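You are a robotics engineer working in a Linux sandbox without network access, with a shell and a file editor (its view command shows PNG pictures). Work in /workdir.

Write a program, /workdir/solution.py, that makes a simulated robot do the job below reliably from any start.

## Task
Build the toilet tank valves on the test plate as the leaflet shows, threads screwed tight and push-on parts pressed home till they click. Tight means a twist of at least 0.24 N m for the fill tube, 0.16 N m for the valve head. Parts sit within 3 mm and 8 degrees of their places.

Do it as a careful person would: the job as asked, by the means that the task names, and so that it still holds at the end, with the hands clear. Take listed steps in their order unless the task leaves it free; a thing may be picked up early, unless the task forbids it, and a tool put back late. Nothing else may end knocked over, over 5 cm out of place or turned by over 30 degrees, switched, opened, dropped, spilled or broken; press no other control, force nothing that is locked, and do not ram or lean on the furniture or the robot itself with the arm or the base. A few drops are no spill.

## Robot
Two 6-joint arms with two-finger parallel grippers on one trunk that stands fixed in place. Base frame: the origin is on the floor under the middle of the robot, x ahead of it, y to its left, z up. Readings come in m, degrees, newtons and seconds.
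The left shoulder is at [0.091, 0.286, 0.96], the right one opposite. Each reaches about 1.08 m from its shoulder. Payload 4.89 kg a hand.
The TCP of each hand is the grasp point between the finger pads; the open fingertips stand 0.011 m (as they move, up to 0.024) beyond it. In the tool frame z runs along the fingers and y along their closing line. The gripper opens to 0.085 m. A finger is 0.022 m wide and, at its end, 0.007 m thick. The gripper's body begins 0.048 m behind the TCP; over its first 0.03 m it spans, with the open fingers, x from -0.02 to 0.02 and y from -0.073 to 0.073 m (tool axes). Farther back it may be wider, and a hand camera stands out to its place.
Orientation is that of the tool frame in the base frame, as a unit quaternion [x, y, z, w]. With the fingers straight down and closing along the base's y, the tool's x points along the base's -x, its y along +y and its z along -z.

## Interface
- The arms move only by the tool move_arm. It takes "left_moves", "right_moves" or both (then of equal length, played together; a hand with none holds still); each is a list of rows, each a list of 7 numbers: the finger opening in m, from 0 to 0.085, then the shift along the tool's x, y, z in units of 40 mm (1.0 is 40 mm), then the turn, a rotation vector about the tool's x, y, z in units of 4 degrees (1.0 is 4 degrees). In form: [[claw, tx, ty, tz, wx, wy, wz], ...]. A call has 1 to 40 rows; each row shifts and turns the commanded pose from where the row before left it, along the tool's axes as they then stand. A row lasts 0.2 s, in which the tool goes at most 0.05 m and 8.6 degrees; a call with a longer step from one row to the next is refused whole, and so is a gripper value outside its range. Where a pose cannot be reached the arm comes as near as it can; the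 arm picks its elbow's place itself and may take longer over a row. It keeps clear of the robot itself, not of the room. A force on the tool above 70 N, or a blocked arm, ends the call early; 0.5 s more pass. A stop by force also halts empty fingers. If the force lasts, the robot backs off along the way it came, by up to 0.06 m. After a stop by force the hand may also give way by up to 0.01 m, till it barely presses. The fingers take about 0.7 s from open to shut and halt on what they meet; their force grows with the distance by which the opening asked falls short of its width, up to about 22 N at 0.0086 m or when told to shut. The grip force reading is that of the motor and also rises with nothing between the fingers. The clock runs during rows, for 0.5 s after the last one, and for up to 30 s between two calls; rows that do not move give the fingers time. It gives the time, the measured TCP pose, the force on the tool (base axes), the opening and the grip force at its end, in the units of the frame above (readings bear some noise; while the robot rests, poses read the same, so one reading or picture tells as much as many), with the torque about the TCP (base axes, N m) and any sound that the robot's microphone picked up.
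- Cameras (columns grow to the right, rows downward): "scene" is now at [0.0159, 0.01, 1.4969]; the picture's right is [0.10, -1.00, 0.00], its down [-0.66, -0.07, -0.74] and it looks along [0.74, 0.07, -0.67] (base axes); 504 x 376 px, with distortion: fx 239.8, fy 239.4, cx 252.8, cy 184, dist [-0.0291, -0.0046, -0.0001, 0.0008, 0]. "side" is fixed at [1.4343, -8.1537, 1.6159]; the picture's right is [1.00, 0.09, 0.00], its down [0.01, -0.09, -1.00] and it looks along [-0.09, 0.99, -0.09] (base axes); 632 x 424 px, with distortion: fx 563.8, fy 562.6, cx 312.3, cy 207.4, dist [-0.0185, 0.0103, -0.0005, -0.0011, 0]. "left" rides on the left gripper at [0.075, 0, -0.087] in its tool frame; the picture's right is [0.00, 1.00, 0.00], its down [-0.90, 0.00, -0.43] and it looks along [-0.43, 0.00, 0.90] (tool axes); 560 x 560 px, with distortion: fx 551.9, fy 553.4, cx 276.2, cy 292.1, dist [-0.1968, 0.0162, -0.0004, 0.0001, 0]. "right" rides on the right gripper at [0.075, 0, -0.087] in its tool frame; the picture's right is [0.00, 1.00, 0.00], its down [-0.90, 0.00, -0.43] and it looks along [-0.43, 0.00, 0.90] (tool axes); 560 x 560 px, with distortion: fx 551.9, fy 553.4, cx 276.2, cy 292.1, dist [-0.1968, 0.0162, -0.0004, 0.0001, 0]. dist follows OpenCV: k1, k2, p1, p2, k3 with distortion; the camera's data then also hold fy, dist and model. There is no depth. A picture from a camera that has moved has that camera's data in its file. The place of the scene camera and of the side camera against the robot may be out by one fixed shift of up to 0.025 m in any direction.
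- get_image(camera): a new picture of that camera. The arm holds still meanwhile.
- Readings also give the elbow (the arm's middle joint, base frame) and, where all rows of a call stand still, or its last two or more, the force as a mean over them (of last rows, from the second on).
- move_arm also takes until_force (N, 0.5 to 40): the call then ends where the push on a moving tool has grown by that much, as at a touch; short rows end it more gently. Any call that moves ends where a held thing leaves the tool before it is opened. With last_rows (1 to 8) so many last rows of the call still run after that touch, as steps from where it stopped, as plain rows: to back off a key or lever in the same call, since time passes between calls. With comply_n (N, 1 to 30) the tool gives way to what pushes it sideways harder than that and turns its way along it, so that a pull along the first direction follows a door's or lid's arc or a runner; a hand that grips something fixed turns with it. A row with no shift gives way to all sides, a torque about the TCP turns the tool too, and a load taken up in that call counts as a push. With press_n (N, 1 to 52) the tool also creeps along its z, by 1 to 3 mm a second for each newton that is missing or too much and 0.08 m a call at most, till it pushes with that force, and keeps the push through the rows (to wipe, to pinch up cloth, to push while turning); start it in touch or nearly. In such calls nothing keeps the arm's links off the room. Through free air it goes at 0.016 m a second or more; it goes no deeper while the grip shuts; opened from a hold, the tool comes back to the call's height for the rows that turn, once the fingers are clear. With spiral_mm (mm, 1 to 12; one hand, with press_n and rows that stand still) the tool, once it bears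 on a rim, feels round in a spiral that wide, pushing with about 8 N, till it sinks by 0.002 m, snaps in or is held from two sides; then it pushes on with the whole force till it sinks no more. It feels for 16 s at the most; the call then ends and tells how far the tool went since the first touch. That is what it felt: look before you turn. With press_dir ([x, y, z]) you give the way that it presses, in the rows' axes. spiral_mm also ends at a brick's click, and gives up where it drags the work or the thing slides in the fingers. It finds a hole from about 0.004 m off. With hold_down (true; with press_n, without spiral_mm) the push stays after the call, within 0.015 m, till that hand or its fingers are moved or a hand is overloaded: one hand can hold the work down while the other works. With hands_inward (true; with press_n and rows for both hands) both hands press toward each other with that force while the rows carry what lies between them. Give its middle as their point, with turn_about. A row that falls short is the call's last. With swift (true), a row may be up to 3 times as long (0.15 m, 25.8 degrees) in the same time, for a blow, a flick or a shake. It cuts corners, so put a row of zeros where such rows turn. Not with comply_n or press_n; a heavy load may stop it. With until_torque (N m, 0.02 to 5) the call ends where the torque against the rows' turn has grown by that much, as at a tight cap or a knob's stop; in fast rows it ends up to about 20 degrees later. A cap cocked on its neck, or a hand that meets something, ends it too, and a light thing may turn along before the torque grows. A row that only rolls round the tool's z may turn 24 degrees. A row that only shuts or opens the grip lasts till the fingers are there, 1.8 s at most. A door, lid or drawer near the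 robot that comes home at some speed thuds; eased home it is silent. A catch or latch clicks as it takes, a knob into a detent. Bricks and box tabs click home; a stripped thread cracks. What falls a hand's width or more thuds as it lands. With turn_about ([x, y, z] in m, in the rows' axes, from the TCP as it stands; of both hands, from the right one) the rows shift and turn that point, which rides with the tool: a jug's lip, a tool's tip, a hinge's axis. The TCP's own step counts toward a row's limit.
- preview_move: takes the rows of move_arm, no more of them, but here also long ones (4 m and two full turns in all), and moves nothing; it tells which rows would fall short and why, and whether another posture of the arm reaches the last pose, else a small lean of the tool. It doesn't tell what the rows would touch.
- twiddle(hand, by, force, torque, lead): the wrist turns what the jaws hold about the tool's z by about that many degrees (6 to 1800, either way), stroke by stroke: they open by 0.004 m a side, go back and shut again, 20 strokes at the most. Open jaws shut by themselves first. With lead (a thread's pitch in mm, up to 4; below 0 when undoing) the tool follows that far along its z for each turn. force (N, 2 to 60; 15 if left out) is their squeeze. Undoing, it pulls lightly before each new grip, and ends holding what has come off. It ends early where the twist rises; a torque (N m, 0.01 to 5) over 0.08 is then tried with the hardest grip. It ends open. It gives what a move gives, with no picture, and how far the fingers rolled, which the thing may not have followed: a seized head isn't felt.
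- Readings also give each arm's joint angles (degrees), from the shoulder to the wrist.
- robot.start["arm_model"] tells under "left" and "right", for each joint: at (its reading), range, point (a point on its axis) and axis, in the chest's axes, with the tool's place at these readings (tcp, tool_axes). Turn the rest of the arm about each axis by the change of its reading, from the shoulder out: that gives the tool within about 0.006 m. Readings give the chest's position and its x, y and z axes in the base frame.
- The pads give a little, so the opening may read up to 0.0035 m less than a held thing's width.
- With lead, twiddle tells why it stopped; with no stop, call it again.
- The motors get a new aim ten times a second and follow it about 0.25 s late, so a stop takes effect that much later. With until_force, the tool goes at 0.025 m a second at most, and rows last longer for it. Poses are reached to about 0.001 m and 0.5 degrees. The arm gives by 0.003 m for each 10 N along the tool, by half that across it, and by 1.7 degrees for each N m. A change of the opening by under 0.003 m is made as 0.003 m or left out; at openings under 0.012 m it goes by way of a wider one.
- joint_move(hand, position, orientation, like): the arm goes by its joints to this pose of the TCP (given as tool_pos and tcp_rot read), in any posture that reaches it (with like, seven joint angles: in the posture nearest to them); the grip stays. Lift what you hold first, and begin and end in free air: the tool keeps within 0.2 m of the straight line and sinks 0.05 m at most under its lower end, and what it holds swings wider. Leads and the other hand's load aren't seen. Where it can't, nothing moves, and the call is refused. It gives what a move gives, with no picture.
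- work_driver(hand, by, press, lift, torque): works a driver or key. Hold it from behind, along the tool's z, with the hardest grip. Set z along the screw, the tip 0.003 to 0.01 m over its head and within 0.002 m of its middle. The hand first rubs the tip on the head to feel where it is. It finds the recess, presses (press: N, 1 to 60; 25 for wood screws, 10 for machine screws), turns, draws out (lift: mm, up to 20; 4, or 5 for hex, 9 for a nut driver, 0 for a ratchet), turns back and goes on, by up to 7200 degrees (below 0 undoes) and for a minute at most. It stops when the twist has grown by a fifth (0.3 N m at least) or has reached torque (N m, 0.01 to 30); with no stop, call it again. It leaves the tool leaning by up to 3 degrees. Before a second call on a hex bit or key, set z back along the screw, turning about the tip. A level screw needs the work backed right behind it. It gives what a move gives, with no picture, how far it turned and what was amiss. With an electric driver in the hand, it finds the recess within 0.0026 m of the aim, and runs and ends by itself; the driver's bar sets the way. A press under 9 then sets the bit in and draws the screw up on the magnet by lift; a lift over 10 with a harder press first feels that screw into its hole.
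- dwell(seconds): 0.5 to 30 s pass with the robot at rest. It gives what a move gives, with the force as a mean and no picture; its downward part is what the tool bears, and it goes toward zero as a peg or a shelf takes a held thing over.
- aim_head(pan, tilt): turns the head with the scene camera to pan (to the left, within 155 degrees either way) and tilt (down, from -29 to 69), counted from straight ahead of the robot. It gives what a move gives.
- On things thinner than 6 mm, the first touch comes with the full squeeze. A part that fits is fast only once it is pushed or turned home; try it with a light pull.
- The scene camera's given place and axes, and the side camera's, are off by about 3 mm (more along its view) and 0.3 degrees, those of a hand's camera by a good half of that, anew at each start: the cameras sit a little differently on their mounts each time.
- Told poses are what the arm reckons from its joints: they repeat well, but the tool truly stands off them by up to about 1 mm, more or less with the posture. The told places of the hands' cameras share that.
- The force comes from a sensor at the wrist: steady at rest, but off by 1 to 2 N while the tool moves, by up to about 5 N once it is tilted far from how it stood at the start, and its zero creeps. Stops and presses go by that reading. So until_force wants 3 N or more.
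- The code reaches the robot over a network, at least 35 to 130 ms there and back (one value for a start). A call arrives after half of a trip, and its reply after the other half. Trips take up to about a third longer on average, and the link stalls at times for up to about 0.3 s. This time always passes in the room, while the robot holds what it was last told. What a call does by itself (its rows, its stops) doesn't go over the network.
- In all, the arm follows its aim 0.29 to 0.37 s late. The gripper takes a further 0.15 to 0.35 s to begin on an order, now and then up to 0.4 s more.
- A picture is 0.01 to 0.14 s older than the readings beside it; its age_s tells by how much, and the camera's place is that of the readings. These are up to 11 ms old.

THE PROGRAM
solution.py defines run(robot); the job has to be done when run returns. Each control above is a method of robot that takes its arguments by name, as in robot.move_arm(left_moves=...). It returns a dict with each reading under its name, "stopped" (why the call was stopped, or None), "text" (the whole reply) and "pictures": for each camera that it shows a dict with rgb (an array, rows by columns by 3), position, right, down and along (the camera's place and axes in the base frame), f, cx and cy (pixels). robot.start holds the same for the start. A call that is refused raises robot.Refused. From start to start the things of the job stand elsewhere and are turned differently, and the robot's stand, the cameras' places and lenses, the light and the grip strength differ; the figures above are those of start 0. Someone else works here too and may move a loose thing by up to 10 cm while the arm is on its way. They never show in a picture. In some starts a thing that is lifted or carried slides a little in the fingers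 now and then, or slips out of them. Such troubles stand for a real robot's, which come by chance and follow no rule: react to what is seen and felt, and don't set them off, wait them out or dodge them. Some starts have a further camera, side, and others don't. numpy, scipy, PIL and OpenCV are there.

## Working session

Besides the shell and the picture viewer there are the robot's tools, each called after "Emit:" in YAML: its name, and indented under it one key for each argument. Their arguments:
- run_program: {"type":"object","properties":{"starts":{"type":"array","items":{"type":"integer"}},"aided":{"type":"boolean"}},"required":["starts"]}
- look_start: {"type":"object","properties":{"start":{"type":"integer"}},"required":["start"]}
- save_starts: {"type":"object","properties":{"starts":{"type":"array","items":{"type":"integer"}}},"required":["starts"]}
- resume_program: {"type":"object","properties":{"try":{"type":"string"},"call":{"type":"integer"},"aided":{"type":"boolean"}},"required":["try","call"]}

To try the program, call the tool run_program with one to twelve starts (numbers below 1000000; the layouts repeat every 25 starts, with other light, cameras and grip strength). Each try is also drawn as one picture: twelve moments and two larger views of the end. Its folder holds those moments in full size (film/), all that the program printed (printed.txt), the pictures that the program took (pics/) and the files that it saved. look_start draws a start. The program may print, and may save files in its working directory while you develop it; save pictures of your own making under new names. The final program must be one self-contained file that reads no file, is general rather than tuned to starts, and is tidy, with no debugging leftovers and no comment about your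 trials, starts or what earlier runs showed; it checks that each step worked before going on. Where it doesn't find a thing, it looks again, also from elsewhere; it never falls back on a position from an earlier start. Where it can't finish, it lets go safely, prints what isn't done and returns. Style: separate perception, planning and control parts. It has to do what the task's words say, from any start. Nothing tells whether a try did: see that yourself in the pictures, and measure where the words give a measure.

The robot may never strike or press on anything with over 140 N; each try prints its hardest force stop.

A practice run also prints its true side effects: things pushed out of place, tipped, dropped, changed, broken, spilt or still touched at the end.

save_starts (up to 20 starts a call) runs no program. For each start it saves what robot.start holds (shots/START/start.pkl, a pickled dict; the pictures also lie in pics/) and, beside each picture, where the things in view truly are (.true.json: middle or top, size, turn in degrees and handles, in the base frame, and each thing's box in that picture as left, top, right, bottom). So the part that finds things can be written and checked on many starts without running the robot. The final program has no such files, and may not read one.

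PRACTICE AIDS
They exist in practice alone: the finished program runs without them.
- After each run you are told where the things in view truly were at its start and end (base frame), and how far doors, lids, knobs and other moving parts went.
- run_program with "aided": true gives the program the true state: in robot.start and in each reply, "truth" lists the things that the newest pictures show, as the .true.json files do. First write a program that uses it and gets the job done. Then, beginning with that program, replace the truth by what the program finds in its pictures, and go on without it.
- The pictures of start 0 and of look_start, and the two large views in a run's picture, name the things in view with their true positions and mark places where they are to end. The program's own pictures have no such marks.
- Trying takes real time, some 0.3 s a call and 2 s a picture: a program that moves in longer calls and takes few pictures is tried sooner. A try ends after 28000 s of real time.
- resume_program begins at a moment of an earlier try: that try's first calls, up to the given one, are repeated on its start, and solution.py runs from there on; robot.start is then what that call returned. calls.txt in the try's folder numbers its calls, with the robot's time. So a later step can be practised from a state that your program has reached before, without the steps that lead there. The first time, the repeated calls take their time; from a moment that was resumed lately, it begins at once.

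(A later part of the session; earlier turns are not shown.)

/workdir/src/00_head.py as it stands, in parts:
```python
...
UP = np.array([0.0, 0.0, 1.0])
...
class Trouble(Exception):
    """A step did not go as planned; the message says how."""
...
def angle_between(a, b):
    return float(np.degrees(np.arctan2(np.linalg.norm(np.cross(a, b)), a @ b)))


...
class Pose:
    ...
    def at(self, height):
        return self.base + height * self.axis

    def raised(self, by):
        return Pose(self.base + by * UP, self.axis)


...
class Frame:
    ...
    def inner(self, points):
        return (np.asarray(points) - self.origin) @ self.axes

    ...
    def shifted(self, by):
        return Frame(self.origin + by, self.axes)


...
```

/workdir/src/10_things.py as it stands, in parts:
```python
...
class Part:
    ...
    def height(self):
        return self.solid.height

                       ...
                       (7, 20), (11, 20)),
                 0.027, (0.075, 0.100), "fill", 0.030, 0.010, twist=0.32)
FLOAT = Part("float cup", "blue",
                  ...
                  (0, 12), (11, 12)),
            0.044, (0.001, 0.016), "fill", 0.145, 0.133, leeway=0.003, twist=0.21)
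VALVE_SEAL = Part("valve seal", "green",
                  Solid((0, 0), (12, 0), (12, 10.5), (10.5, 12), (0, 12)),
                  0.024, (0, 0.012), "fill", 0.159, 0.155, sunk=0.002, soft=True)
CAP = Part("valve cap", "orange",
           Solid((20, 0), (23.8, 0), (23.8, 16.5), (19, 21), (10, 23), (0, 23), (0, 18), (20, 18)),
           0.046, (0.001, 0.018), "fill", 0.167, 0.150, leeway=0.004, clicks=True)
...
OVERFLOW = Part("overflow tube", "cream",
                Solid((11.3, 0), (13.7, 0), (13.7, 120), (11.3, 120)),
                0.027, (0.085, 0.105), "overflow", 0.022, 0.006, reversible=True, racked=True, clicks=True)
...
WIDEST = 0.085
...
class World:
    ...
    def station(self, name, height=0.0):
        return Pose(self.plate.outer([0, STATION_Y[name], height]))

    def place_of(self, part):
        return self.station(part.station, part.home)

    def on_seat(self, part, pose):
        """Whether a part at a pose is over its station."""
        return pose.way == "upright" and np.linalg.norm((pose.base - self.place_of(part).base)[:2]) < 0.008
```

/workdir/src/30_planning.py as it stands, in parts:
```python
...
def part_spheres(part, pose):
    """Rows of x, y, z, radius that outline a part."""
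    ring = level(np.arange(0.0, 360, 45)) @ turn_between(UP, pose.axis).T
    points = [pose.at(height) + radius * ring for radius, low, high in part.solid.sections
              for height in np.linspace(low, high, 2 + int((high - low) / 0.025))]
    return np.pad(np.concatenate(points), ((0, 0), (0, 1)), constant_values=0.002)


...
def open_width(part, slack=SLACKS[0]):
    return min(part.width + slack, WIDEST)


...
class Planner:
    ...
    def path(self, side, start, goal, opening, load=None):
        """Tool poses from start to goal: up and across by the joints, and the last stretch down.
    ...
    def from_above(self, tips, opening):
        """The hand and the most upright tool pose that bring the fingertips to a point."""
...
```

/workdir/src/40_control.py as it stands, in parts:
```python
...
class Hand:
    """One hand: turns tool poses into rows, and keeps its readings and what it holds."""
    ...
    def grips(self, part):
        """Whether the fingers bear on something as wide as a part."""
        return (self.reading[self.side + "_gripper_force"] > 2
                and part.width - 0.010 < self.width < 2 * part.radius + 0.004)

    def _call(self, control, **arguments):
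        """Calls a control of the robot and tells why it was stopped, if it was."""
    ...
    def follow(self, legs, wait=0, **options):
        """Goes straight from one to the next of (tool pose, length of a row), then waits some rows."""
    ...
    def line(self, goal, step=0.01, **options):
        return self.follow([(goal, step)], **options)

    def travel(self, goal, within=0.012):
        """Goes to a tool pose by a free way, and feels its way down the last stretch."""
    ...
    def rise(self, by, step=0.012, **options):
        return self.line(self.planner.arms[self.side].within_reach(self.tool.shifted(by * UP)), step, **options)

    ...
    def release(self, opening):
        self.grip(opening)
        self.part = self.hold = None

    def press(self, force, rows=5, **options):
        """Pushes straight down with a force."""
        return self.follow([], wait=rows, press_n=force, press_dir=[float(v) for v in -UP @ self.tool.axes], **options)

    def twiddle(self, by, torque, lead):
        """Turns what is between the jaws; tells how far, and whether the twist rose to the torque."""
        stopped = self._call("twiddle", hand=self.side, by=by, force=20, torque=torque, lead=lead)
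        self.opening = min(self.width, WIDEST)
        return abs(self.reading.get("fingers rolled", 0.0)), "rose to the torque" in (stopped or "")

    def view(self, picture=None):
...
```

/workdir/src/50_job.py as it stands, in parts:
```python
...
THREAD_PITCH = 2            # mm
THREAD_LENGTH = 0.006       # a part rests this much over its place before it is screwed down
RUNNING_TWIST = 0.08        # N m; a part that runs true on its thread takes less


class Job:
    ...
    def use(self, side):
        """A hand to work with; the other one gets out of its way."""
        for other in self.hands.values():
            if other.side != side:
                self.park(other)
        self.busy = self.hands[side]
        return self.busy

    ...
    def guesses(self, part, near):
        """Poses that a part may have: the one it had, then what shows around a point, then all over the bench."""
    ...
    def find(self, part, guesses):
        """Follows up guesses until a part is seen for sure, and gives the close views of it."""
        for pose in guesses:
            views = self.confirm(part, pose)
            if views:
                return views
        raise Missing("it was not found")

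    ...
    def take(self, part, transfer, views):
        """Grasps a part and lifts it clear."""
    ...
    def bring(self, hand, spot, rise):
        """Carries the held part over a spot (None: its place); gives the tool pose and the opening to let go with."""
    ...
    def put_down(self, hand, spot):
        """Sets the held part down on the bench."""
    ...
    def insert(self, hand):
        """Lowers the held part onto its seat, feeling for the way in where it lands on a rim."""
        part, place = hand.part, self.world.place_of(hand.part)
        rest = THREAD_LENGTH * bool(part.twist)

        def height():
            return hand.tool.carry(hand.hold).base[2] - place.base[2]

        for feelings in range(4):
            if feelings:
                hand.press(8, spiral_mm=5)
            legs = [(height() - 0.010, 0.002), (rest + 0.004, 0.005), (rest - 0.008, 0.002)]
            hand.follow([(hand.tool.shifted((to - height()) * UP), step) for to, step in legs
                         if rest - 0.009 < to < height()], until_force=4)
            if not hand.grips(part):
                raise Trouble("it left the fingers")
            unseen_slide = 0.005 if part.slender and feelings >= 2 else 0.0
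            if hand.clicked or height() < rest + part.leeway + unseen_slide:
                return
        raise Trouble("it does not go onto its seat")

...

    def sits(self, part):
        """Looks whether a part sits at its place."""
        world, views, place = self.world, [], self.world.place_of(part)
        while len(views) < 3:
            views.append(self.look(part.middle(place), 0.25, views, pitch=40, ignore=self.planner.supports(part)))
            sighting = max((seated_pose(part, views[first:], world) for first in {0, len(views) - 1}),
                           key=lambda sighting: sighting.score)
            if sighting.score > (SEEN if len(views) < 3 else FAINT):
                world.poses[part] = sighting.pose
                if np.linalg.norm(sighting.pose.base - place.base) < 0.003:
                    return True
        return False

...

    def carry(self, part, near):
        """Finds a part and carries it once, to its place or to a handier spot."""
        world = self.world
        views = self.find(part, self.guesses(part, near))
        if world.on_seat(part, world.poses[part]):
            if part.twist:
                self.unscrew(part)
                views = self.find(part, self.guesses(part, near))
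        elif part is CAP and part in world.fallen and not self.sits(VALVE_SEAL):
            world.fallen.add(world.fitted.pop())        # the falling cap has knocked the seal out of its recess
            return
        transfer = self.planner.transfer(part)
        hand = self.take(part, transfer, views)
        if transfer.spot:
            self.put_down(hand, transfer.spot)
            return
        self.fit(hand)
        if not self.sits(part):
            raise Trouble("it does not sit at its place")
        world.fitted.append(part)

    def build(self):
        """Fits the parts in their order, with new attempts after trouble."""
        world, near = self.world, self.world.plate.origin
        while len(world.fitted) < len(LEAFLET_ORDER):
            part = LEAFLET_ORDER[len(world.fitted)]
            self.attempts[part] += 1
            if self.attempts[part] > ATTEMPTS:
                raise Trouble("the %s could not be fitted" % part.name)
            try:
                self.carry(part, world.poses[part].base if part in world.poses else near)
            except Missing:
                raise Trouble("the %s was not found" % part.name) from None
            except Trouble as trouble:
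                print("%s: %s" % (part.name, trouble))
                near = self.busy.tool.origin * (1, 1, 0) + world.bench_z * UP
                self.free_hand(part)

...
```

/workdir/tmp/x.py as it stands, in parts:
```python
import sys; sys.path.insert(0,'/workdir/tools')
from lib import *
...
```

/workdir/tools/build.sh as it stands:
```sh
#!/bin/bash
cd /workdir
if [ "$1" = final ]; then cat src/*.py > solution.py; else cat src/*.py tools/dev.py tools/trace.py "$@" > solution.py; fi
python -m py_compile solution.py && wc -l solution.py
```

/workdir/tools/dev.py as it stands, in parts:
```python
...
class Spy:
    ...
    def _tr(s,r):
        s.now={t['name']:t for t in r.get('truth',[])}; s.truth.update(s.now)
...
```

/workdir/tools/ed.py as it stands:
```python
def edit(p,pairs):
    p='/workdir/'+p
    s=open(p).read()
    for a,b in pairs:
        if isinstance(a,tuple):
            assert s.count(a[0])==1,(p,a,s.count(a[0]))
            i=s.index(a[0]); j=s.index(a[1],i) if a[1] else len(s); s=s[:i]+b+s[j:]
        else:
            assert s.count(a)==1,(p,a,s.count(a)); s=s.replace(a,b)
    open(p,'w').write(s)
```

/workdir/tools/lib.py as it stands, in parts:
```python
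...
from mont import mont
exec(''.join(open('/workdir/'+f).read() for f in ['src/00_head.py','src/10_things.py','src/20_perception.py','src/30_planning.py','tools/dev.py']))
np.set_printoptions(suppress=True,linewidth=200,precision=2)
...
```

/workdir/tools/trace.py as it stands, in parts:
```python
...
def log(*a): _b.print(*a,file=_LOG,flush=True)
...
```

```bash
cd /workdir && grep -n -E "REDO|does not|left the|stopped" runs/017_start8/log.txt | head -8 | cut -c1-150; awk '/REDO fill/{f=1} /== find float/{f=0} f' runs/017_start8/log.txt | grep -E "'by'|inserted|seated|take" | cut -c1-260;  awk '/== find valve head/{n++} n>=1 && n<=4' runs/017_start8/log.txt | grep -v "until_force': [68]}" | cut -c1-270 | head -48
```

```text
61:REDO fill tube
74:fill tube it does not come away
87:fill tube it does not come away
100:fill tube it does not come away
113:fill tube it does not come away
126:fill tube it does not come away
139:fill tube it does not come away
152:fill tube it does not come away
  #117 397s l 0 {'by': -1440, 'force': 20, 'torque': 0.48, 'lead': -2} [0.8208, 0.0747, 0.8962] F [-0.6, 0.3, -0.7] Tz 0.02 w 0.0405 0.0 the twist at the wrist rose to the torque asked for ['fingers rolled: 0.0', 'strokes: 2']
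 take left tilt 0 h 100 x 0 d 12 open 43 spot None cost 0.6
  #138 509s l 0 {'by': -1440, 'force': 20, 'torque': 0.48, 'lead': -2} [0.8192, 0.0753, 0.9022] F [-0.3, 0.5, -0.5] Tz 0.01 w 0.0392 0.1  ['fingers rolled: -880.0', 'strokes: 6']
 take left tilt 0 h 100 x 0 d 12 open 43 spot None cost 0.6
  #159 580s l 0 {'by': -1440, 'force': 20, 'torque': 0.48, 'lead': -2} [0.8194, 0.0746, 0.9102] F [-0.2, 0.3, -0.8] Tz 0.02 w 0.0267 41.1 it has come off its thread and is still held ['fingers rolled: -340.0', 'strokes: 3']
 take left tilt 0 h 100 x 0 d 12 open 43 spot None cost 0.7
  #180 642s l 0 {'by': -1440, 'force': 20, 'torque': 0.48, 'lead': -2} [0.822, 0.0749, 0.9025] F [-0.6, 0.1, -0.4] Tz 0.02 w 0.0392 0.1 the twist at the wrist rose to the torque asked for ['fingers rolled: -13.0', 'strokes: 2']
 take left tilt 0 h 100 x 0 d 12 open 43 spot None cost 0.7
  #201 696s l 0 {'by': -1440, 'force': 20, 'torque': 0.48, 'lead': -2} [0.8203, 0.0746, 0.9028] F [-0.3, 0.1, -0.9] Tz 0.02 w 0.0396 0.1 the twist at the wrist rose to the torque asked for ['fingers rolled: -6.0', 'strokes: 2']
 take left tilt 0 h 100 x 0 d 12 open 43 spot None cost 0.7
  #222 750s l 0 {'by': -1440, 'force': 20, 'torque': 0.48, 'lead': -2} [0.822, 0.0753, 0.9033] F [-0.2, 0.4, -0.4] Tz 0.02 w 0.0392 0.0 the twist at the wrist rose to the torque asked for ['fingers rolled: -18.0', 'strokes: 2']
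 take left tilt 0 h 100 x 0 d 12 open 43 spot None cost 0.6
  #243 804s l 0 {'by': -1440, 'force': 20, 'torque': 0.48, 'lead': -2} [0.8211, 0.0746, 0.9028] F [-0.2, 0.6, -0.5] Tz 0.01 w 0.0396 0.2 the twist at the wrist rose to the torque asked for ['fingers rolled: -6.0', 'strokes: 2']
 take left tilt 0 h 100 x 0 d 12 open 43 spot None cost 0.6
  #264 858s l 0 {'by': -1440, 'force': 20, 'torque': 0.48, 'lead': -2} [0.8213, 0.0746, 0.9029] F [-0.5, 0.8, -0.5] Tz 0.01 w 0.0392 0.1 the twist at the wrist rose to the torque asked for ['fingers rolled: -6.0', 'strokes: 2']
 take left tilt 0 h 100 x 0 d 12 open 43 spot None cost 0.7
  #285 913s l 0 {'by': -1440, 'force': 20, 'torque': 0.48, 'lead': -2} [0.8217, 0.075, 0.9031] F [-0.3, 0.5, -0.4] Tz 0.0 w 0.0392 0.2 the twist at the wrist rose to the torque asked for ['fingers rolled: -13.0', 'strokes: 2']
 take left tilt 0 h 100 x 0 d 12 open 43 spot None cost 0.7
  #306 968s l 0 {'by': -1440, 'force': 20, 'torque': 0.48, 'lead': -2} [0.8217, 0.0743, 0.9025] F [-0.2, 0.6, 0.0] Tz 0.0 w 0.0392 0.1 the twist at the wrist rose to the torque asked for ['fingers rolled: -7.0', 'strokes: 2']
 take left tilt 0 h 100 x 0 d 12 open 43 spot None cost 0.6
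  #327 1022s l 0 {'by': -1440, 'force': 20, 'torque': 0.48, 'lead': -2} [0.8216, 0.0749, 0.9039] F [-0.1, 0.7, -0.1] Tz -0.01 w 0.0392 0.0 the twist at the wrist rose to the torque asked for ['fingers rolled: -21.0', 'strokes: 2']
 take left tilt 0 h 100 x 0 d 12 open 43 spot None cost 0.6
  #348 1076s l 0 {'by': -1440, 'force': 20, 'torque': 0.48, 'lead': -2} [0.821, 0.0747, 0.9026] F [-0.4, 0.4, -0.8] Tz 0.0 w 0.0392 0.1 the twist at the wrist rose to the torque asked for ['fingers rolled: -7.0', 'strokes: 2']
 take left tilt 0 h 100 x 0 d 12 open 43 spot None cost 0.6
  #369 1131s l 0 {'by': -1440, 'force': 20, 'torque': 0.48, 'lead': -2} [0.8217, 0.0749, 0.9025] F [-0.3, 0.4, -0.5] Tz 0.0 w 0.0392 0.0 the twist at the wrist rose to the torque asked for ['fingers rolled: -13.0', 'strokes: 2']
 take left tilt 0 h 100 x 0 d 12 open 43 spot None cost 0.6
  #390 1186s l 0 {'by': -1440, 'force': 20, 'torque': 0.48, 'lead': -2} [0.822, 0.075, 0.9028] F [-0.3, 0.2, -0.8] Tz 0.01 w 0.0392 0.0 the twist at the wrist rose to the torque asked for ['fingers rolled: -13.0', 'strokes: 2']
 take left tilt 0 h 100 x 0 d 12 open 43 spot None cost 0.6
 inserted [0.7 0.9 7.8]
  #416 1298s l 0 {'by': 720, 'force': 20, 'torque': 0.08, 'lead': 2} [0.8193, 0.0748, 0.8992] F [-0.2, 0.4, -0.8] Tz -0.01 w 0.0392 0.1  ['fingers rolled: 720.0', 'strokes: 6']
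  #417 1335s l 0 {'by': 720, 'force': 20, 'torque': 0.32, 'lead': 2} [0.8193, 0.075, 0.8981] F [-0.2, 0.4, -0.6] Tz -0.03 w 0.0392 0.0 the twist at the wrist rose to the torque asked for ['fingers rolled: 374.0', 'strokes: 5']
 seated 0.62 [-1.  -0.4 -0.7] err [ 0.4 -1.5 -1.2] tilt 0
== find valve head #440
 locate 0.71 1 (array([-110.6,  341.3,  -26. ]), array([ -0.,  -0., 100.])) err [ 2.   0.  -2.2] tilt 0
 found 1 views score 0.71 [-110.6  341.3  -26. ] [ -0.  -0. 100.] err [ 2.   0.  -2.2] tilt 0
 take left tilt 0 h 2 x 0 d 0 open 60 spot None cost 0.0
  #450 1409s l 7 {'until_force': 12} [0.7095, 0.3188, 0.7953] F [-0.3, -0.1, -0.8] Tz -0.02 w 0.044 40.7  
 held 0.65 moved [ 0.2 -0.3  0.2] 0.0 err [ 1.7  0.1 -2.7] tilt 0
 held 0.66 moved [-0.4 -0.2 -0.2] 0.0 err [ 1.4 -0.5 -2.2] tilt 0
  #456 1421s l 14 {'until_force': 4} [0.8212, 0.0744, 0.9295] F [0.2, 0.9, 0.4] Tz -0.01 w 0.044 40.1 row 11 (left hand): FORCE 
 inserted [0.7 0.8 5.9]
  #462 1484s l 0 {'by': 720, 'force': 20, 'torque': 0.08, 'lead': 2} [0.8197, 0.0749, 0.9284] F [-0.3, 0.0, -0.7] Tz -0.01 w 0.0648 0.1  ['fingers rolled: 720.0', 'strokes: 6']
  #463 1523s l 0 {'by': 720, 'force': 20, 'torque': 0.21, 'lead': 2} [0.8193, 0.0748, 0.9277] F [-0.2, 0.7, -0.6] Tz -0.01 w 0.0648 0.1 the twist at the wrist rose to the torque asked for ['fingers rolled: 343.0', 'strokes: 5']
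 seated 0.81 [ 0.  -0.2  0.6] err [ 0.9 -1.4 -1.6] tilt 0
REDO valve head
== find valve head #466
 locate 0.75 1 (array([  0.3,  94.8, 133.6]), array([ -0.1,  -0.1, 100. ])) err [ 1.2 -1.4 -1.6] tilt 0
 locate 0.67 2 (array([  0.3,  94.7, 133.6]), array([ -0.1,  -0.1, 100. ])) err [ 1.2 -1.4 -1.6] tilt 0
 found 2 views score 0.67 [  0.3  94.7 133.6] [ -0.1  -0.1 100. ] err [ 1.2 -1.4 -1.6] tilt 0
  #474 1611s l 0 {'by': -1440, 'force': 20, 'torque': 0.315, 'lead': -2} [0.8195, 0.0748, 0.9317] F [-0.2, 0.2, -0.8] Tz -0.01 w 0.0648 0.0  ['fingers rolled: -880.0', 'strokes: 6']
== find valve head #476
 locate 0.75 1 (array([  0.2,  94.9, 139. ]), array([ -0.,  -0., 100.])) err [ 1.  -1.2 -1.2] tilt 0
 locate 0.64 2 (array([  0.3,  94.9, 139. ]), array([ -0.,  -0., 100.])) err [ 1.1 -1.2 -1.2] tilt 0
 found 2 views score 0.64 [  0.3  94.9 139. ] [ -0.  -0. 100.] err [ 1.1 -1.2 -1.2] tilt 0
 take left tilt 0 h 2 x 0 d 0 open 60 spot None cost 0.0
  #486 1638s l 7 {'until_force': 12} [0.821, 0.0743, 0.932] F [-0.3, 2.9, -0.5] Tz -0.02 w 0.0444 40.6 row 3 (left hand): FORCE 
valve head it does not come away
== find valve head #488
 locate 0.77 1 (array([  0.1,  94.8, 139. ]), array([ -0.,   0., 100.])) err [ 0.9 -1.3 -1.2] tilt 0
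 locate 0.67 2 (array([  0.2,  94.8, 139. ]), array([ -0.,   0., 100.])) err [ 1.  -1.3 -1.2] tilt 0
 found 2 views score 0.68 [  0.2  94.8 139. ] [ -0.   0. 100.] err [ 1.  -1.3 -1.2] tilt 0
  #496 1678s l 0 {'by': -1440, 'force': 20, 'torque': 0.315, 'lead': -2} [0.8195, 0.0745, 0.9385] F [-0.6, 0.4, -1.1] Tz -0.02 w 0.0444 40.5 it has come off its thread and is still held ['fingers rolled: -340.0', 'strokes: 3']
```

```bash
cd /workdir && awk '/== find valve head #49[78]/{f=1} f' runs/017_start8/log.txt | grep -v -E "until_force': [68]}|locate|found" | cut -c1-300 | head -42; tail -40 runs/017_start8/log.txt | grep -E "inserted|SPIRAL|'by': 720|held" | cut -c1-200; grep -c "does not go" runs/017_start8/log.txt
```

```text
== find valve head #498
 take left tilt 0 h 2 x 0 d 0 open 60 spot None cost 0.0
  #508 1705s l 7 {'until_force': 12} [0.8215, 0.0741, 0.9309] F [1.7, 3.1, -0.6] Tz -0.02 w 0.044 40.3 row 3 (left hand): FORCE 
valve head it does not come away
== find valve head #510
  #518 1788s l 0 {'by': -1440, 'force': 20, 'torque': 0.315, 'lead': -2} [0.8192, 0.0754, 0.936] F [0.3, 0.3, -0.6] Tz -0.03 w 0.0648 0.1  ['fingers rolled: -701.0', 'strokes: 6']
== find valve head #520
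 take left tilt 0 h 2 x 0 d 0 open 60 spot None cost 0.0
  #530 1815s l 7 {'until_force': 12} [0.8209, 0.0732, 0.964] F [-0.4, 0.2, -1.3] Tz -0.03 w 0.0444 40.4  
 held 0.73 moved [-0.1 -0.2 -0.2] 0.0 err [ 2.  -0.5 -1.9] tilt 0
 held 0.66 moved [ 0.2 -0.1  0. ] 0.0 err [ 1.5 -0.8 -1.4] tilt 1
  #536 1822s l 14 {'until_force': 4} [0.8211, 0.0741, 0.9341] F [3.2, 2.6, 0.4] Tz -0.02 w 0.0444 40.8 row 6 (left hand): FORCE 
SPIRAL valve head [ 1.   0.8 10.4]
  #537 1833s l 5 {'press_n': 8, 'spiral_mm': 5} [0.8218, 0.0741, 0.9339] F [-0.9, 1.5, 0.3] Tz -0.02 w 0.0444 40.3 row 5 (left hand): it sank and bears again, or is held from two sides ['the left tool went since the first touch: [0.0007, -0.0001, -0.0002]']
  #538 1834s l 15 {'until_force': 4} [0.8218, 0.0742, 0.9339] F [-0.5, 0.9, -0.3] Tz -0.03 w 0.0444 40.7 row 2 (left hand): FORCE 
SPIRAL valve head [ 0.9  1.  10.2]
  #539 1838s l 5 {'press_n': 8, 'spiral_mm': 5} [0.8214, 0.0744, 0.9339] F [0.2, 0.4, 0.1] Tz -0.03 w 0.0444 40.4 row 5 (left hand): it sank and bears again, or is held from two sides ['the left tool went since the first touch: [-0.0005, 0.0002, 0.0]']
  #540 1839s l 15 {'until_force': 4} [0.8215, 0.0743, 0.9339] F [-0.2, 0.4, -0.1] Tz -0.03 w 0.0444 40.1 row 4 (left hand): FORCE 
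SPIRAL valve head [ 0.9  1.  10.2]
  #541 1845s l 5 {'press_n': 8, 'spiral_mm': 5} [0.8213, 0.0742, 0.934] F [1.1, 0.1, -0.1] Tz -0.06 w 0.0444 40.2 row 5 (left hand): it sank and bears again, or is held from two sides ['the left tool went since the first touch: [-0.0003, 0.0001, 0.0]']
  #542 1846s l 15 {'until_force': 4} [0.8213, 0.0742, 0.934] F [0.3, 0.5, -0.3] Tz -0.06 w 0.0444 40.7 row 3 (left hand): FORCE 
valve head it does not go onto its seat
 held 0.67 moved [-0.1 -0.1  0.1] 0.0 err [ 1.6 -0.4 -1.5] tilt 1
  #547 1858s l 13 {'until_force': 4} [0.6404, -0.1217, 0.7653] F [-0.2, 0.6, 0.3] Tz -0.02 w 0.0444 40.0 row 9 (left hand): FORCE 
== find valve head #549
 take left tilt 0 h 2 x 0 d 0 open 60 spot None cost 0.0
  #560 1884s l 7 {'until_force': 12} [0.6391, -0.1221, 0.7959] F [-0.4, 0.3, -0.9] Tz -0.04 w 0.0444 40.7  
 held 0.66 moved [ 0.  -0.1 -0. ] 0.0 err [ 2.1  0.2 -1.8] tilt 0
 held 0.72 moved [ 0.2 -0.2  0.2] 0.0 err [ 1.6 -0.7 -2.5] tilt 0
  #566 1895s l 14 {'until_force': 4} [0.8207, 0.0746, 0.9346] F [0.7, 0.4, 0.0] Tz 0.0 w 0.0444 40.3 row 6 (left hand): FORCE 
SPIRAL valve head [0.6 1.  9.9]
  #567 1900s l 5 {'press_n': 8, 'spiral_mm': 5} [0.8209, 0.0746, 0.9345] F [-0.6, 0.6, 0.0] Tz -0.02 w 0.0444 40.7 row 5 (left hand): it sank and bears again, or is held from two sides ['the left tool went since the first touch: [0.0004, 0.0001, 0.0]']
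  #568 1902s l 7 {'until_force': 4} [0.8209, 0.0746, 0.9345] F [-1.2, 0.8, -0.4] Tz -0.02 w 0.0444 40.4 row 3 (left hand): FORCE 
SPIRAL valve head [0.7 1.1 9.8]
  #569 1906s l 5 {'press_n': 8, 'spiral_mm': 5} [0.8205, 0.0747, 0.9345] F [0.9, -0.5, -0.2] Tz -0.03 w 0.0444 40.8 row 5 (left hand): it sank and bears again, or is held from two sides ['the left tool went since the first touch: [-0.0006, 0.0001, 0.0]']
  #570 1907s l 7 {'until_force': 4} [0.8206, 0.0747, 0.9345] F [0.3, -0.4, -0.1] Tz -0.03 w 0.0444 40.7 row 4 (left hand): FORCE 
SPIRAL valve head [0.6 1.1 9.8]
  #571 1913s l 5 {'press_n': 8, 'spiral_mm': 5} [0.8203, 0.0747, 0.9345] F [1.1, 0.2, -0.1] Tz -0.04 w 0.0444 40.8 row 5 (left hand): it sank and bears again, or is held from two sides ['the left tool went since the first touch: [-0.0003, 0.0001, 0.0]']
  #572 1914s l 7 {'until_force': 4} [0.8203, 0.0747, 0.9345] F [0.0, 0.5, 0.3] Tz -0.04 w 0.0444 41.3 row 3 (left hand): FORCE 
valve head it does not go onto its seat
 held 0.69 moved [-0.2 -0.1 -0. ] 0.0 err [ 1.9 -0.5 -2.2] tilt 0
  #577 1928s l 13 {'until_force': 4} [0.6404, -0.1218, 0.7656] F [-0.5, 0.7, 0.2] Tz -0.01 w 0.0444 40.7 row 10 (left hand): FORCE 
 held 0.68 moved [ 0.  -0.2  0. ] 0.0 err [ 2.  -0.1 -2.9] tilt 0
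 held 0.67 moved [ 0.3 -0.2  0.3] 0.1 err [ 1.6  0.2 -2.2] tilt 0
SPIRAL valve head [1.  0.7 9.1]
  #3537 9770s l 5 {'press_n': 8, 'spiral_mm': 5} [0.8213, 0.0741, 0.9349] F [-1.5, 0.7, -0.6] Tz -0.02 w 0.044 41.1 row 5 (left hand): it sank and bears again, or is held from two sides ['the left too
SPIRAL valve head [1.  0.7 9.1]
 inserted [1.1 0.6 9. ]
  #3546 9853s l 0 {'by': 720, 'force': 20, 'torque': 0.08, 'lead': 2} [0.8197, 0.0748, 0.9281] F [-2.1, -0.6, -0.3] Tz -0.03 w 0.0648 0.1  ['fingers rolled: 720.0', 'strokes: 6']
  #3547 9907s l 0 {'by': 720, 'force': 20, 'torque': 0.21, 'lead': 2} [0.8198, 0.0748, 0.9251] F [-1.9, -0.5, -0.5] Tz -0.05 w 0.0648 0.0  ['fingers rolled: 720.0', 'strokes: 6']
  #3548 9937s l 0 {'by': 720, 'force': 20, 'torque': 0.21, 'lead': 2} [0.8195, 0.0753, 0.9244] F [-2.0, -1.1, -0.6] Tz -0.04 w 0.0648 0.1 the twist at the wrist rose to the torque asked for ['fingers 
100
```

```bash
cd /workdir && python - <<'E'
import sys; sys.path.insert(0,'/workdir/tools')
from ed import edit
edit('src/10_things.py',[
('twist=0.32','twist=0.36'),('twist=0.21','twist=0.25'),
('''        return pose.way == "upright" and np.linalg.norm((pose.base - self.place_of(part).base)[:2]) < 0.008
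''','''        return pose.way == "upright" and np.linalg.norm((pose.base - self.place_of(part).base)[:2]) < 0.008

    def entered(self, part, pose):
        """Whether a part at a pose has gone onto its seat, and does not just rest on the rim."""
        x, y, z = pose.base - self.station(part.station, part.entry).base
        return angle_between(pose.axis, UP) < 5 and np.hypot(x, y) < 0.003 and z < -0.002
'''),
])
edit('src/40_control.py',[
('''    def twiddle(self, by, torque, lead):
        """Turns what is between the jaws; tells how far, and whether the twist rose to the torque."""
        stopped = self._call("twiddle", hand=self.side, by=by, force=20, torque=torque, lead=lead)
        self.opening = min(self.width, WIDEST)
        return abs(self.reading.get("fingers rolled", 0.0)), "rose to the torque" in (stopped or "")
''','''    def feel_for_seat(self):
        """Feels round with the held part; tells whether it ended between the walls of a seat."""
        return "held from two sides" in (self.press(8, spiral_mm=5) or "")

    def twiddle(self, by, torque, lead):
        """Turns what is between the jaws; tells whether the twist rose to the torque."""
        stopped = self._call("twiddle", hand=self.side, by=by, force=20, torque=torque, lead=lead)
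        self.opening = min(self.width, WIDEST)
        return "rose to the torque" in (stopped or "")
'''),
])
edit('src/50_job.py',[
('''RUNNING_TWIST = 0.08        # N m; a part that runs true on its thread takes less
''',''),
(('        for feelings in range(4):','    def sits(self'),'''        walled = 0
        for attempt in range(4):
            if attempt:
                walled += hand.feel_for_seat()
            legs = [(height() - 0.010, 0.002), (rest + 0.004, 0.005), (rest - 0.008, 0.002)]
            hand.follow([(hand.tool.shifted((to - height()) * UP), step) for to, step in legs
                         if rest - 0.009 < to < height()], until_force=4)
            if not hand.grips(part):
                raise Trouble("it left the fingers")
            if hand.clicked or height() < rest + part.leeway * (2 if walled >= 2 else 1):
                return
        raise Trouble("it does not go onto its seat")

    def seat(self, hand):
        """Puts the held part on its seat; tells whether it has clicked home there."""
        part, entry = hand.part, hand.part.entry - hand.part.home
        tool, opening = self.bring(hand, None, entry + 0.010)
        hand.line(tool.shifted((entry + 0.005) * UP), 0.004)
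        hand.clicked = False
        self.insert(hand)
        for force in (15, 21):
            if part.clicks and not hand.clicked:
                hand.press(force)
        hand.release(opening)
        self.world.poses[part] = self.world.place_of(part).raised(THREAD_LENGTH * bool(part.twist))
        hand.rise(0.05)
        return hand.clicked

    def push_home(self, part):
        """Presses on a part's top with the fingertips till it clicks."""
        opening = 0.014 if part is OVERFLOW else 0.0
        side, tool = self.planner.from_above(self.world.place_of(part).at(part.height + 0.020), opening)
        hand = self.use(side)
        hand.opening = opening
        hand.travel(tool)
        hand.clicked = False
        hand.line(tool.shifted(-0.027 * UP), 0.002, until_force=4)
        for force in (22, 30, 38):
            if not hand.clicked:
                hand.press(force)
        hand.rise(0.04)
        if not hand.clicked:
            raise Trouble("it did not click")

    def screw(self, part):
        """Turns a part down its thread till the twist has risen to its torque."""
        rest = self.world.place_of(part).raised(THREAD_LENGTH)
        grip = part.band[1] - 0.005 if part.slender else part.band[0] + 0.002
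        side, tool = self.planner.from_above(rest.at(grip), part.width)
        hand = self.use(side)
        hand.opening = open_width(part)
        hand.travel(tool)
        hand.line(tool)
        if not any(hand.twiddle(720, part.twist, THREAD_PITCH) for _ in range(3)):
            raise Trouble("it did not come tight")
        hand.rise(0.05)

'''),
(('    def carry(self, part, near):','    def build('),'''    def carry(self, part, near):
        """Finds a part and takes it one step on: to a handier spot, or to its place, where it is made fast."""
        world, clicked = self.world, False
        views = self.find(part, self.guesses(part, near))
        pose, fallen = world.poses[part], part in world.fallen
        if part is CAP and fallen and not world.on_seat(part, pose) and not self.sits(VALVE_SEAL):
            world.fallen.add(world.fitted.pop())        # the falling cap has knocked the seal out of its recess
            return
        if not (world.entered(part, pose) and (fallen or part.twist)):
            transfer = self.planner.transfer(part)
            hand = self.take(part, transfer, views)
            if transfer.spot:
                self.put_down(hand, transfer.spot)
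                return
            clicked = self.seat(hand)
        world.fallen.discard(part)
        if part.clicks and not clicked:
            self.push_home(part)
        if part.twist:
            self.screw(part)
        if not self.sits(part):
            raise Trouble("it does not sit at its place")
        world.fitted.append(part)

'''),
])
E
grep -n "did not click" -B3 src/50_job.py | head
```

```text
269-                hand.press(force)
270-        hand.rise(0.04)
271-        if not hand.clicked:
272:            raise Trouble("it did not click")
```

```bash
cd /workdir && cat > tools/stage_drop.py <<'E'

# ---- staged: every part is let go once somewhere on its way
_dropped=set(); _tr=Hand.travel
def _travel(h,goal,**k):
    if h.part is not None and h.part not in _dropped:
        if 'rng' not in _S: _S['rng']=np.random.default_rng(int(abs(_S['r'].start['right_tool_pos'][0])*1e4)+SEED)
        _dropped.add(h.part)
        way,down=h.planner.path(h.side,h.tool,goal,max(h.width,h.opening),part_spheres(h.part,h.hold))
        pts=way+down; n=int(_S['rng'].integers(len(pts)//4,len(pts)+1))
        h.follow([(t,0.04) for t in pts[:n]])
        o=h.opening; log('DROP',h.part.name,n,len(pts),h.planner.world.plate.inner(h.tool.carry(h.hold).base)*1e3)
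        h.grip(min(h.part.width+0.012,WIDEST)); h.follow([],wait=3)
        raise Trouble('(staged drop)')
    return _tr(h,goal,**k)
Hand.travel=_travel
_print=print
def print(*a):
    if '(staged' in str(a[0]): log(*a)
    else: _print(*a)
SEED=0
E
tools/build.sh tools/stage_drop.py
```

```text
1994 solution.py
```

Emit:
run_program:
  starts: [8,12,13,14]
  aided: true

```text
start 8: the program ran to its end; ended at 562 s after 174 calls; force stops 0; side effects: none; picture: runs/018_start8/film.png
truly, at the start (base frame, m): shank gasket middle [0.781, 0.301, 0.745], turned 12.0 degrees; float cup middle [0.645, -0.006, 0.764], turned 53.0 degrees; valve seal middle [0.72, 0.237, 0.746], turned 151.0 degrees; flush seal middle [0.677, -0.237, 0.745], turned 95.0 degrees; flush canister middle [0.945, -0.031, 0.782], turned 143.0 degrees; fill tube middle [0.88, 0.15, 0.756], turned 160.0 degrees; valve head middle [0.708, 0.32, 0.753], turned -88.0 degrees; valve cap middle [0.696, 0.462, 0.751], turned 104.0 degrees; guide post middle [0.87, 0.3, 0.81], turned -90.0 degrees; stop knob middle [0.794, -0.237, 0.749], turned 23.0 degrees; overflow tube middle [0.87, 0.23, 0.808], turned -90.0 degrees
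truly, at the end (base frame, m): shank gasket middle [0.859, 0.14, 0.757], turned 94.0 degrees; float cup middle [0.645, -0.006, 0.764], turned 53.0 degrees; valve seal middle [0.72, 0.237, 0.746], turned 151.0 degrees; flush seal middle [0.677, -0.237, 0.745], turned 95.0 degrees; flush canister middle [0.945, -0.031, 0.782], turned 143.0 degrees; fill tube middle [0.887, 0.169, 0.756], turned 75.0 degrees; valve head middle [0.708, 0.32, 0.753], turned -88.0 degrees; valve cap middle [0.696, 0.462, 0.751], turned 104.0 degrees; guide post middle [0.87, 0.3, 0.81], turned -90.0 degrees; stop knob middle [0.794, -0.237, 0.749], turned 23.0 degrees; overflow tube middle [0.87, 0.23, 0.808], turned -90.0 degrees
#56 NOTICE fill tube [130.8 167.7  -6.3] [122.7 145.7  -6.2] err [ 0.4 -2.1 -3.3] tilt 93
#60 shank gasket: no hand has room to take it
#68 shank gasket: no hand has room to take it
#86 NOTICE fill tube [ 17.1 207.8  -6.2] [130.8 167.7  -6.3] err [14.  -5.9 -1.5] tilt 93
#88 NOTICE fill tube [130.  168.4  -6.1] [ 17.1 207.8  -6.2] err [-0.6 -2.  -1.9] tilt 93
#92 shank gasket: no hand has room to take it
#100 shank gasket: no hand has room to take it
#120 NOTICE guide post [ 58.3 254.1 -18. ] [ 50.8 318.9 -18. ] err [  9.1 -67.   -1.6] tilt 0
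#120 shank gasket: no hand has room to take it
#132 shank gasket: the fingers did not close on it
#136 NOTICE guide post [ 48.8 319.7 -18. ] [ 58.3 254.1 -18. ] err [-0.5 -1.4 -1.6] tilt 0
#149 shank gasket: it is no longer where it was
#155 NOTICE guide post [ 41.3 246.7 -18. ] [ 48.8 319.7 -18. ] err [ -7.9 -74.4  -1.6] tilt 0
#155 shank gasket: no hand has room to take it
#159 NOTICE guide post [ 49.1 319.8 -18. ] [ 41.3 246.7 -18. ] err [-0.2 -1.3 -1.6] tilt 0
#171 shank gasket: no hand has room to take it
#173 Stopped: the shank gasket could not be fitted.
#173 Not fitted: shank gasket, fill tube, float cup, valve head, valve seal, valve cap, flush seal, guide post, flush canister, stop knob, overflow tube.
#174 END 562s

start 12: the program ran to its end; ended at 720 s after 280 calls; force stops 0; side effects: tank fill tube on the floor; picture: runs/018_start12/film.png
truly, at the start (base frame, m): shank gasket middle [0.949, 0.099, 0.745], turned 80.0 degrees; float cup middle [0.792, 0.276, 0.764], turned 150.0 degrees; valve seal middle [0.964, 0.434, 0.746], turned 114.0 degrees; flush seal middle [0.677, -0.144, 0.745], turned 175.0 degrees; flush canister middle [0.865, -0.326, 0.782], turned -176.0 degrees; fill tube middle [0.67, 0.277, 0.756], turned -137.0 degrees; valve head middle [0.728, 0.167, 0.753], turned 86.0 degrees; valve cap middle [0.725, 0.402, 0.751], turned -124.0 degrees; guide post middle [0.87, 0.3, 0.81], turned -90.0 degrees; stop knob middle [0.759, -0.335, 0.749], turned 67.0 degrees; overflow tube middle [0.87, 0.23, 0.808], turned -90.0 degrees
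truly, at the end (base frame, m): shank gasket middle [0.82, 0.074, 0.771], turned -41.0 degrees; float cup middle [0.795, 0.283, 0.764], turned 148.0 degrees; valve seal middle [0.964, 0.434, 0.746], turned 114.0 degrees; flush seal middle [0.677, -0.144, 0.745], turned 175.0 degrees; flush canister middle [0.865, -0.326, 0.782], turned -176.0 degrees; fill tube middle [0.43, 0.353, 0.016], turned 22.0 degrees; valve head middle [0.728, 0.167, 0.753], turned 86.0 degrees; valve cap middle [0.725, 0.402, 0.751], turned -124.0 degrees; guide post middle [0.87, 0.3, 0.81], turned -90.0 degrees; stop knob middle [0.759, -0.335, 0.749], turned 67.0 degrees; overflow tube middle [0.87, 0.23, 0.808], turned -90.0 degrees
#118 fill tube: no hand has room to take it
#156 fill tube: no hand has room to take it
#213 fill tube: no hand has room to take it
#247 fill tube: no hand has room to take it
#253 fill tube: no hand has room to take it
#259 fill tube: no hand has room to take it
#265 fill tube: no hand has room to take it
#271 fill tube: no hand has room to take it
#277 fill tube: no hand has room to take it
#279 Stopped: the fill tube could not be fitted.
#279 Not fitted: fill tube, float cup, valve head, valve seal, valve cap, flush seal, guide post, flush canister, stop knob, overflow tube.
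#280 END 720s

start 13: the program ran to its end; ended at 1300 s after 502 calls; force stops 0; side effects: none; picture: runs/018_start13/film.png
truly, at the start (base frame, m): shank gasket middle [0.724, 0.045, 0.745], turned 51.0 degrees; float cup middle [0.647, -0.174, 0.764], turned -61.0 degrees; valve seal middle [0.992, -0.153, 0.746], turned 156.0 degrees; flush seal middle [0.668, -0.379, 0.745], turned -48.0 degrees; flush canister middle [0.856, -0.569, 0.782], turned -105.0 degrees; fill tube middle [0.658, -0.063, 0.756], turned 0.0 degrees; valve head middle [0.726, 0.288, 0.753], turned 70.0 degrees; valve cap middle [0.733, 0.143, 0.751], turned -128.0 degrees; guide post middle [0.87, 0.15, 0.81], turned -90.0 degrees; stop knob middle [0.721, -0.272, 0.749], turned -36.0 degrees; overflow tube middle [0.87, 0.08, 0.808], turned -90.0 degrees
truly, at the end (base frame, m): shank gasket middle [0.821, -0.075, 0.771], turned 50.0 degrees; float cup middle [0.82, -0.075, 0.812], turned -53.0 degrees; valve seal middle [0.82, -0.076, 0.927], turned 152.0 degrees; flush seal middle [0.82, -0.185, 0.777], turned -38.0 degrees; flush canister middle [0.82, -0.185, 0.825], turned -64.0 degrees; fill tube middle [0.82, -0.075, 0.843], turned 131.0 degrees; valve head middle [0.82, -0.075, 0.912], turned 25.0 degrees; valve cap middle [0.82, -0.075, 0.928], turned -135.0 degrees; guide post middle [0.82, -0.185, 0.835], turned 14.0 degrees; stop knob middle [0.82, -0.185, 0.895], turned -31.0 degrees; overflow tube middle [0.82, -0.27, 0.832], turned -103.0 degrees
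#352 guide post: no hand has room to take it
#363 guide post: it is no longer where it was
#495 PUSH from top overflow tube
#502 END 1300s

start 14: the program ran to its end; ended at 404 s after 134 calls; force stops 0; side effects: tank gasket on the floor; picture: runs/018_start14/film.png
truly, at the start (base frame, m): shank gasket middle [0.664, -0.024, 0.745], turned 120.0 degrees; float cup middle [0.941, 0.086, 0.764], turned 157.0 degrees; valve seal middle [0.717, -0.123, 0.746], turned -124.0 degrees; flush seal middle [0.672, -0.336, 0.745], turned 130.0 degrees; flush canister middle [0.935, -0.412, 0.782], turned 81.0 degrees; fill tube middle [0.654, 0.179, 0.756], turned 101.0 degrees; valve head middle [0.776, 0.17, 0.753], turned 131.0 degrees; valve cap middle [0.781, 0.3, 0.751], turned 48.0 degrees; guide post middle [0.87, 0.25, 0.81], turned -90.0 degrees; stop knob middle [0.844, -0.302, 0.749], turned -31.0 degrees; overflow tube middle [0.87, 0.18, 0.808], turned -90.0 degrees
truly, at the end (base frame, m): shank gasket middle [0.693, 0.094, 0.02], turned -146.0 degrees; float cup middle [0.941, 0.086, 0.764], turned 157.0 degrees; valve seal middle [0.717, -0.123, 0.746], turned -124.0 degrees; flush seal middle [0.672, -0.336, 0.745], turned 130.0 degrees; flush canister middle [0.935, -0.412, 0.782], turned 81.0 degrees; fill tube middle [0.654, 0.179, 0.756], turned 101.0 degrees; valve head middle [0.776, 0.17, 0.753], turned 131.0 degrees; valve cap middle [0.781, 0.3, 0.751], turned 48.0 degrees; guide post middle [0.87, 0.25, 0.81], turned -90.0 degrees; stop knob middle [0.844, -0.302, 0.749], turned -31.0 degrees; overflow tube middle [0.87, 0.18, 0.808], turned -90.0 degrees
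#77 shank gasket: no hand has room to take it
#83 shank gasket: no hand has room to take it
#91 shank gasket: no hand has room to take it
#99 shank gasket: no hand has room to take it
#105 shank gasket: no hand has room to take it
#113 shank gasket: no hand has room to take it
#119 shank gasket: no hand has room to take it
#125 shank gasket: no hand has room to take it
#131 shank gasket: no hand has room to take it
#133 Stopped: the shank gasket could not be fitted.
#133 Not fitted: shank gasket, fill tube, float cup, valve head, valve seal, valve cap, flush seal, guide post, flush canister, stop knob, overflow tube.
#134 END 404s
```

```bash
cd /workdir; ls; ls runs | tail -20; wc -l src/*.py; cat tools/build.sh; cat tools/stage_drop.py
```

```text
__pycache__
pics
runs
shots
solution.py
src
start0
tmp
tools
015_start16
015_start19
015_start3
015_start4
015_start7
015_start8
016_start1
016_start10
016_start16
016_start2
016_start5
016_start7
016_start8
016_start9
017_start2
017_start8
018_start12
018_start13
018_start14
018_start8
  108 src/00_head.py
  173 src/10_things.py
  595 src/20_perception.py
  514 src/30_planning.py
  113 src/40_control.py
  371 src/50_job.py
 1874 total
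#!/bin/bash
cd /workdir
if [ "$1" = final ]; then cat src/*.py > solution.py; else cat src/*.py tools/dev.py tools/trace.py "$@" > solution.py; fi
python -m py_compile solution.py && wc -l solution.py

# ---- staged: every part is let go once somewhere on its way
_dropped=set(); _tr=Hand.travel
def _travel(h,goal,**k):
    if h.part is not None and h.part not in _dropped:
        if 'rng' not in _S: _S['rng']=np.random.default_rng(int(abs(_S['r'].start['right_tool_pos'][0])*1e4)+SEED)
        _dropped.add(h.part)
        way,down=h.planner.path(h.side,h.tool,goal,max(h.width,h.opening),part_spheres(h.part,h.hold))
        pts=way+down; n=int(_S['rng'].integers(len(pts)//4,len(pts)+1))
        h.follow([(t,0.04) for t in pts[:n]])
        o=h.opening; log('DROP',h.part.name,n,len(pts),h.planner.world.plate.inner(h.tool.carry(h.hold).base)*1e3)
        h.grip(min(h.part.width+0.012,WIDEST)); h.follow([],wait=3)
        raise Trouble('(staged drop)')
    return _tr(h,goal,**k)
Hand.travel=_travel
_print=print
def print(*a):
    if '(staged' in str(a[0]): log(*a)
    else: _print(*a)
SEED=0
```

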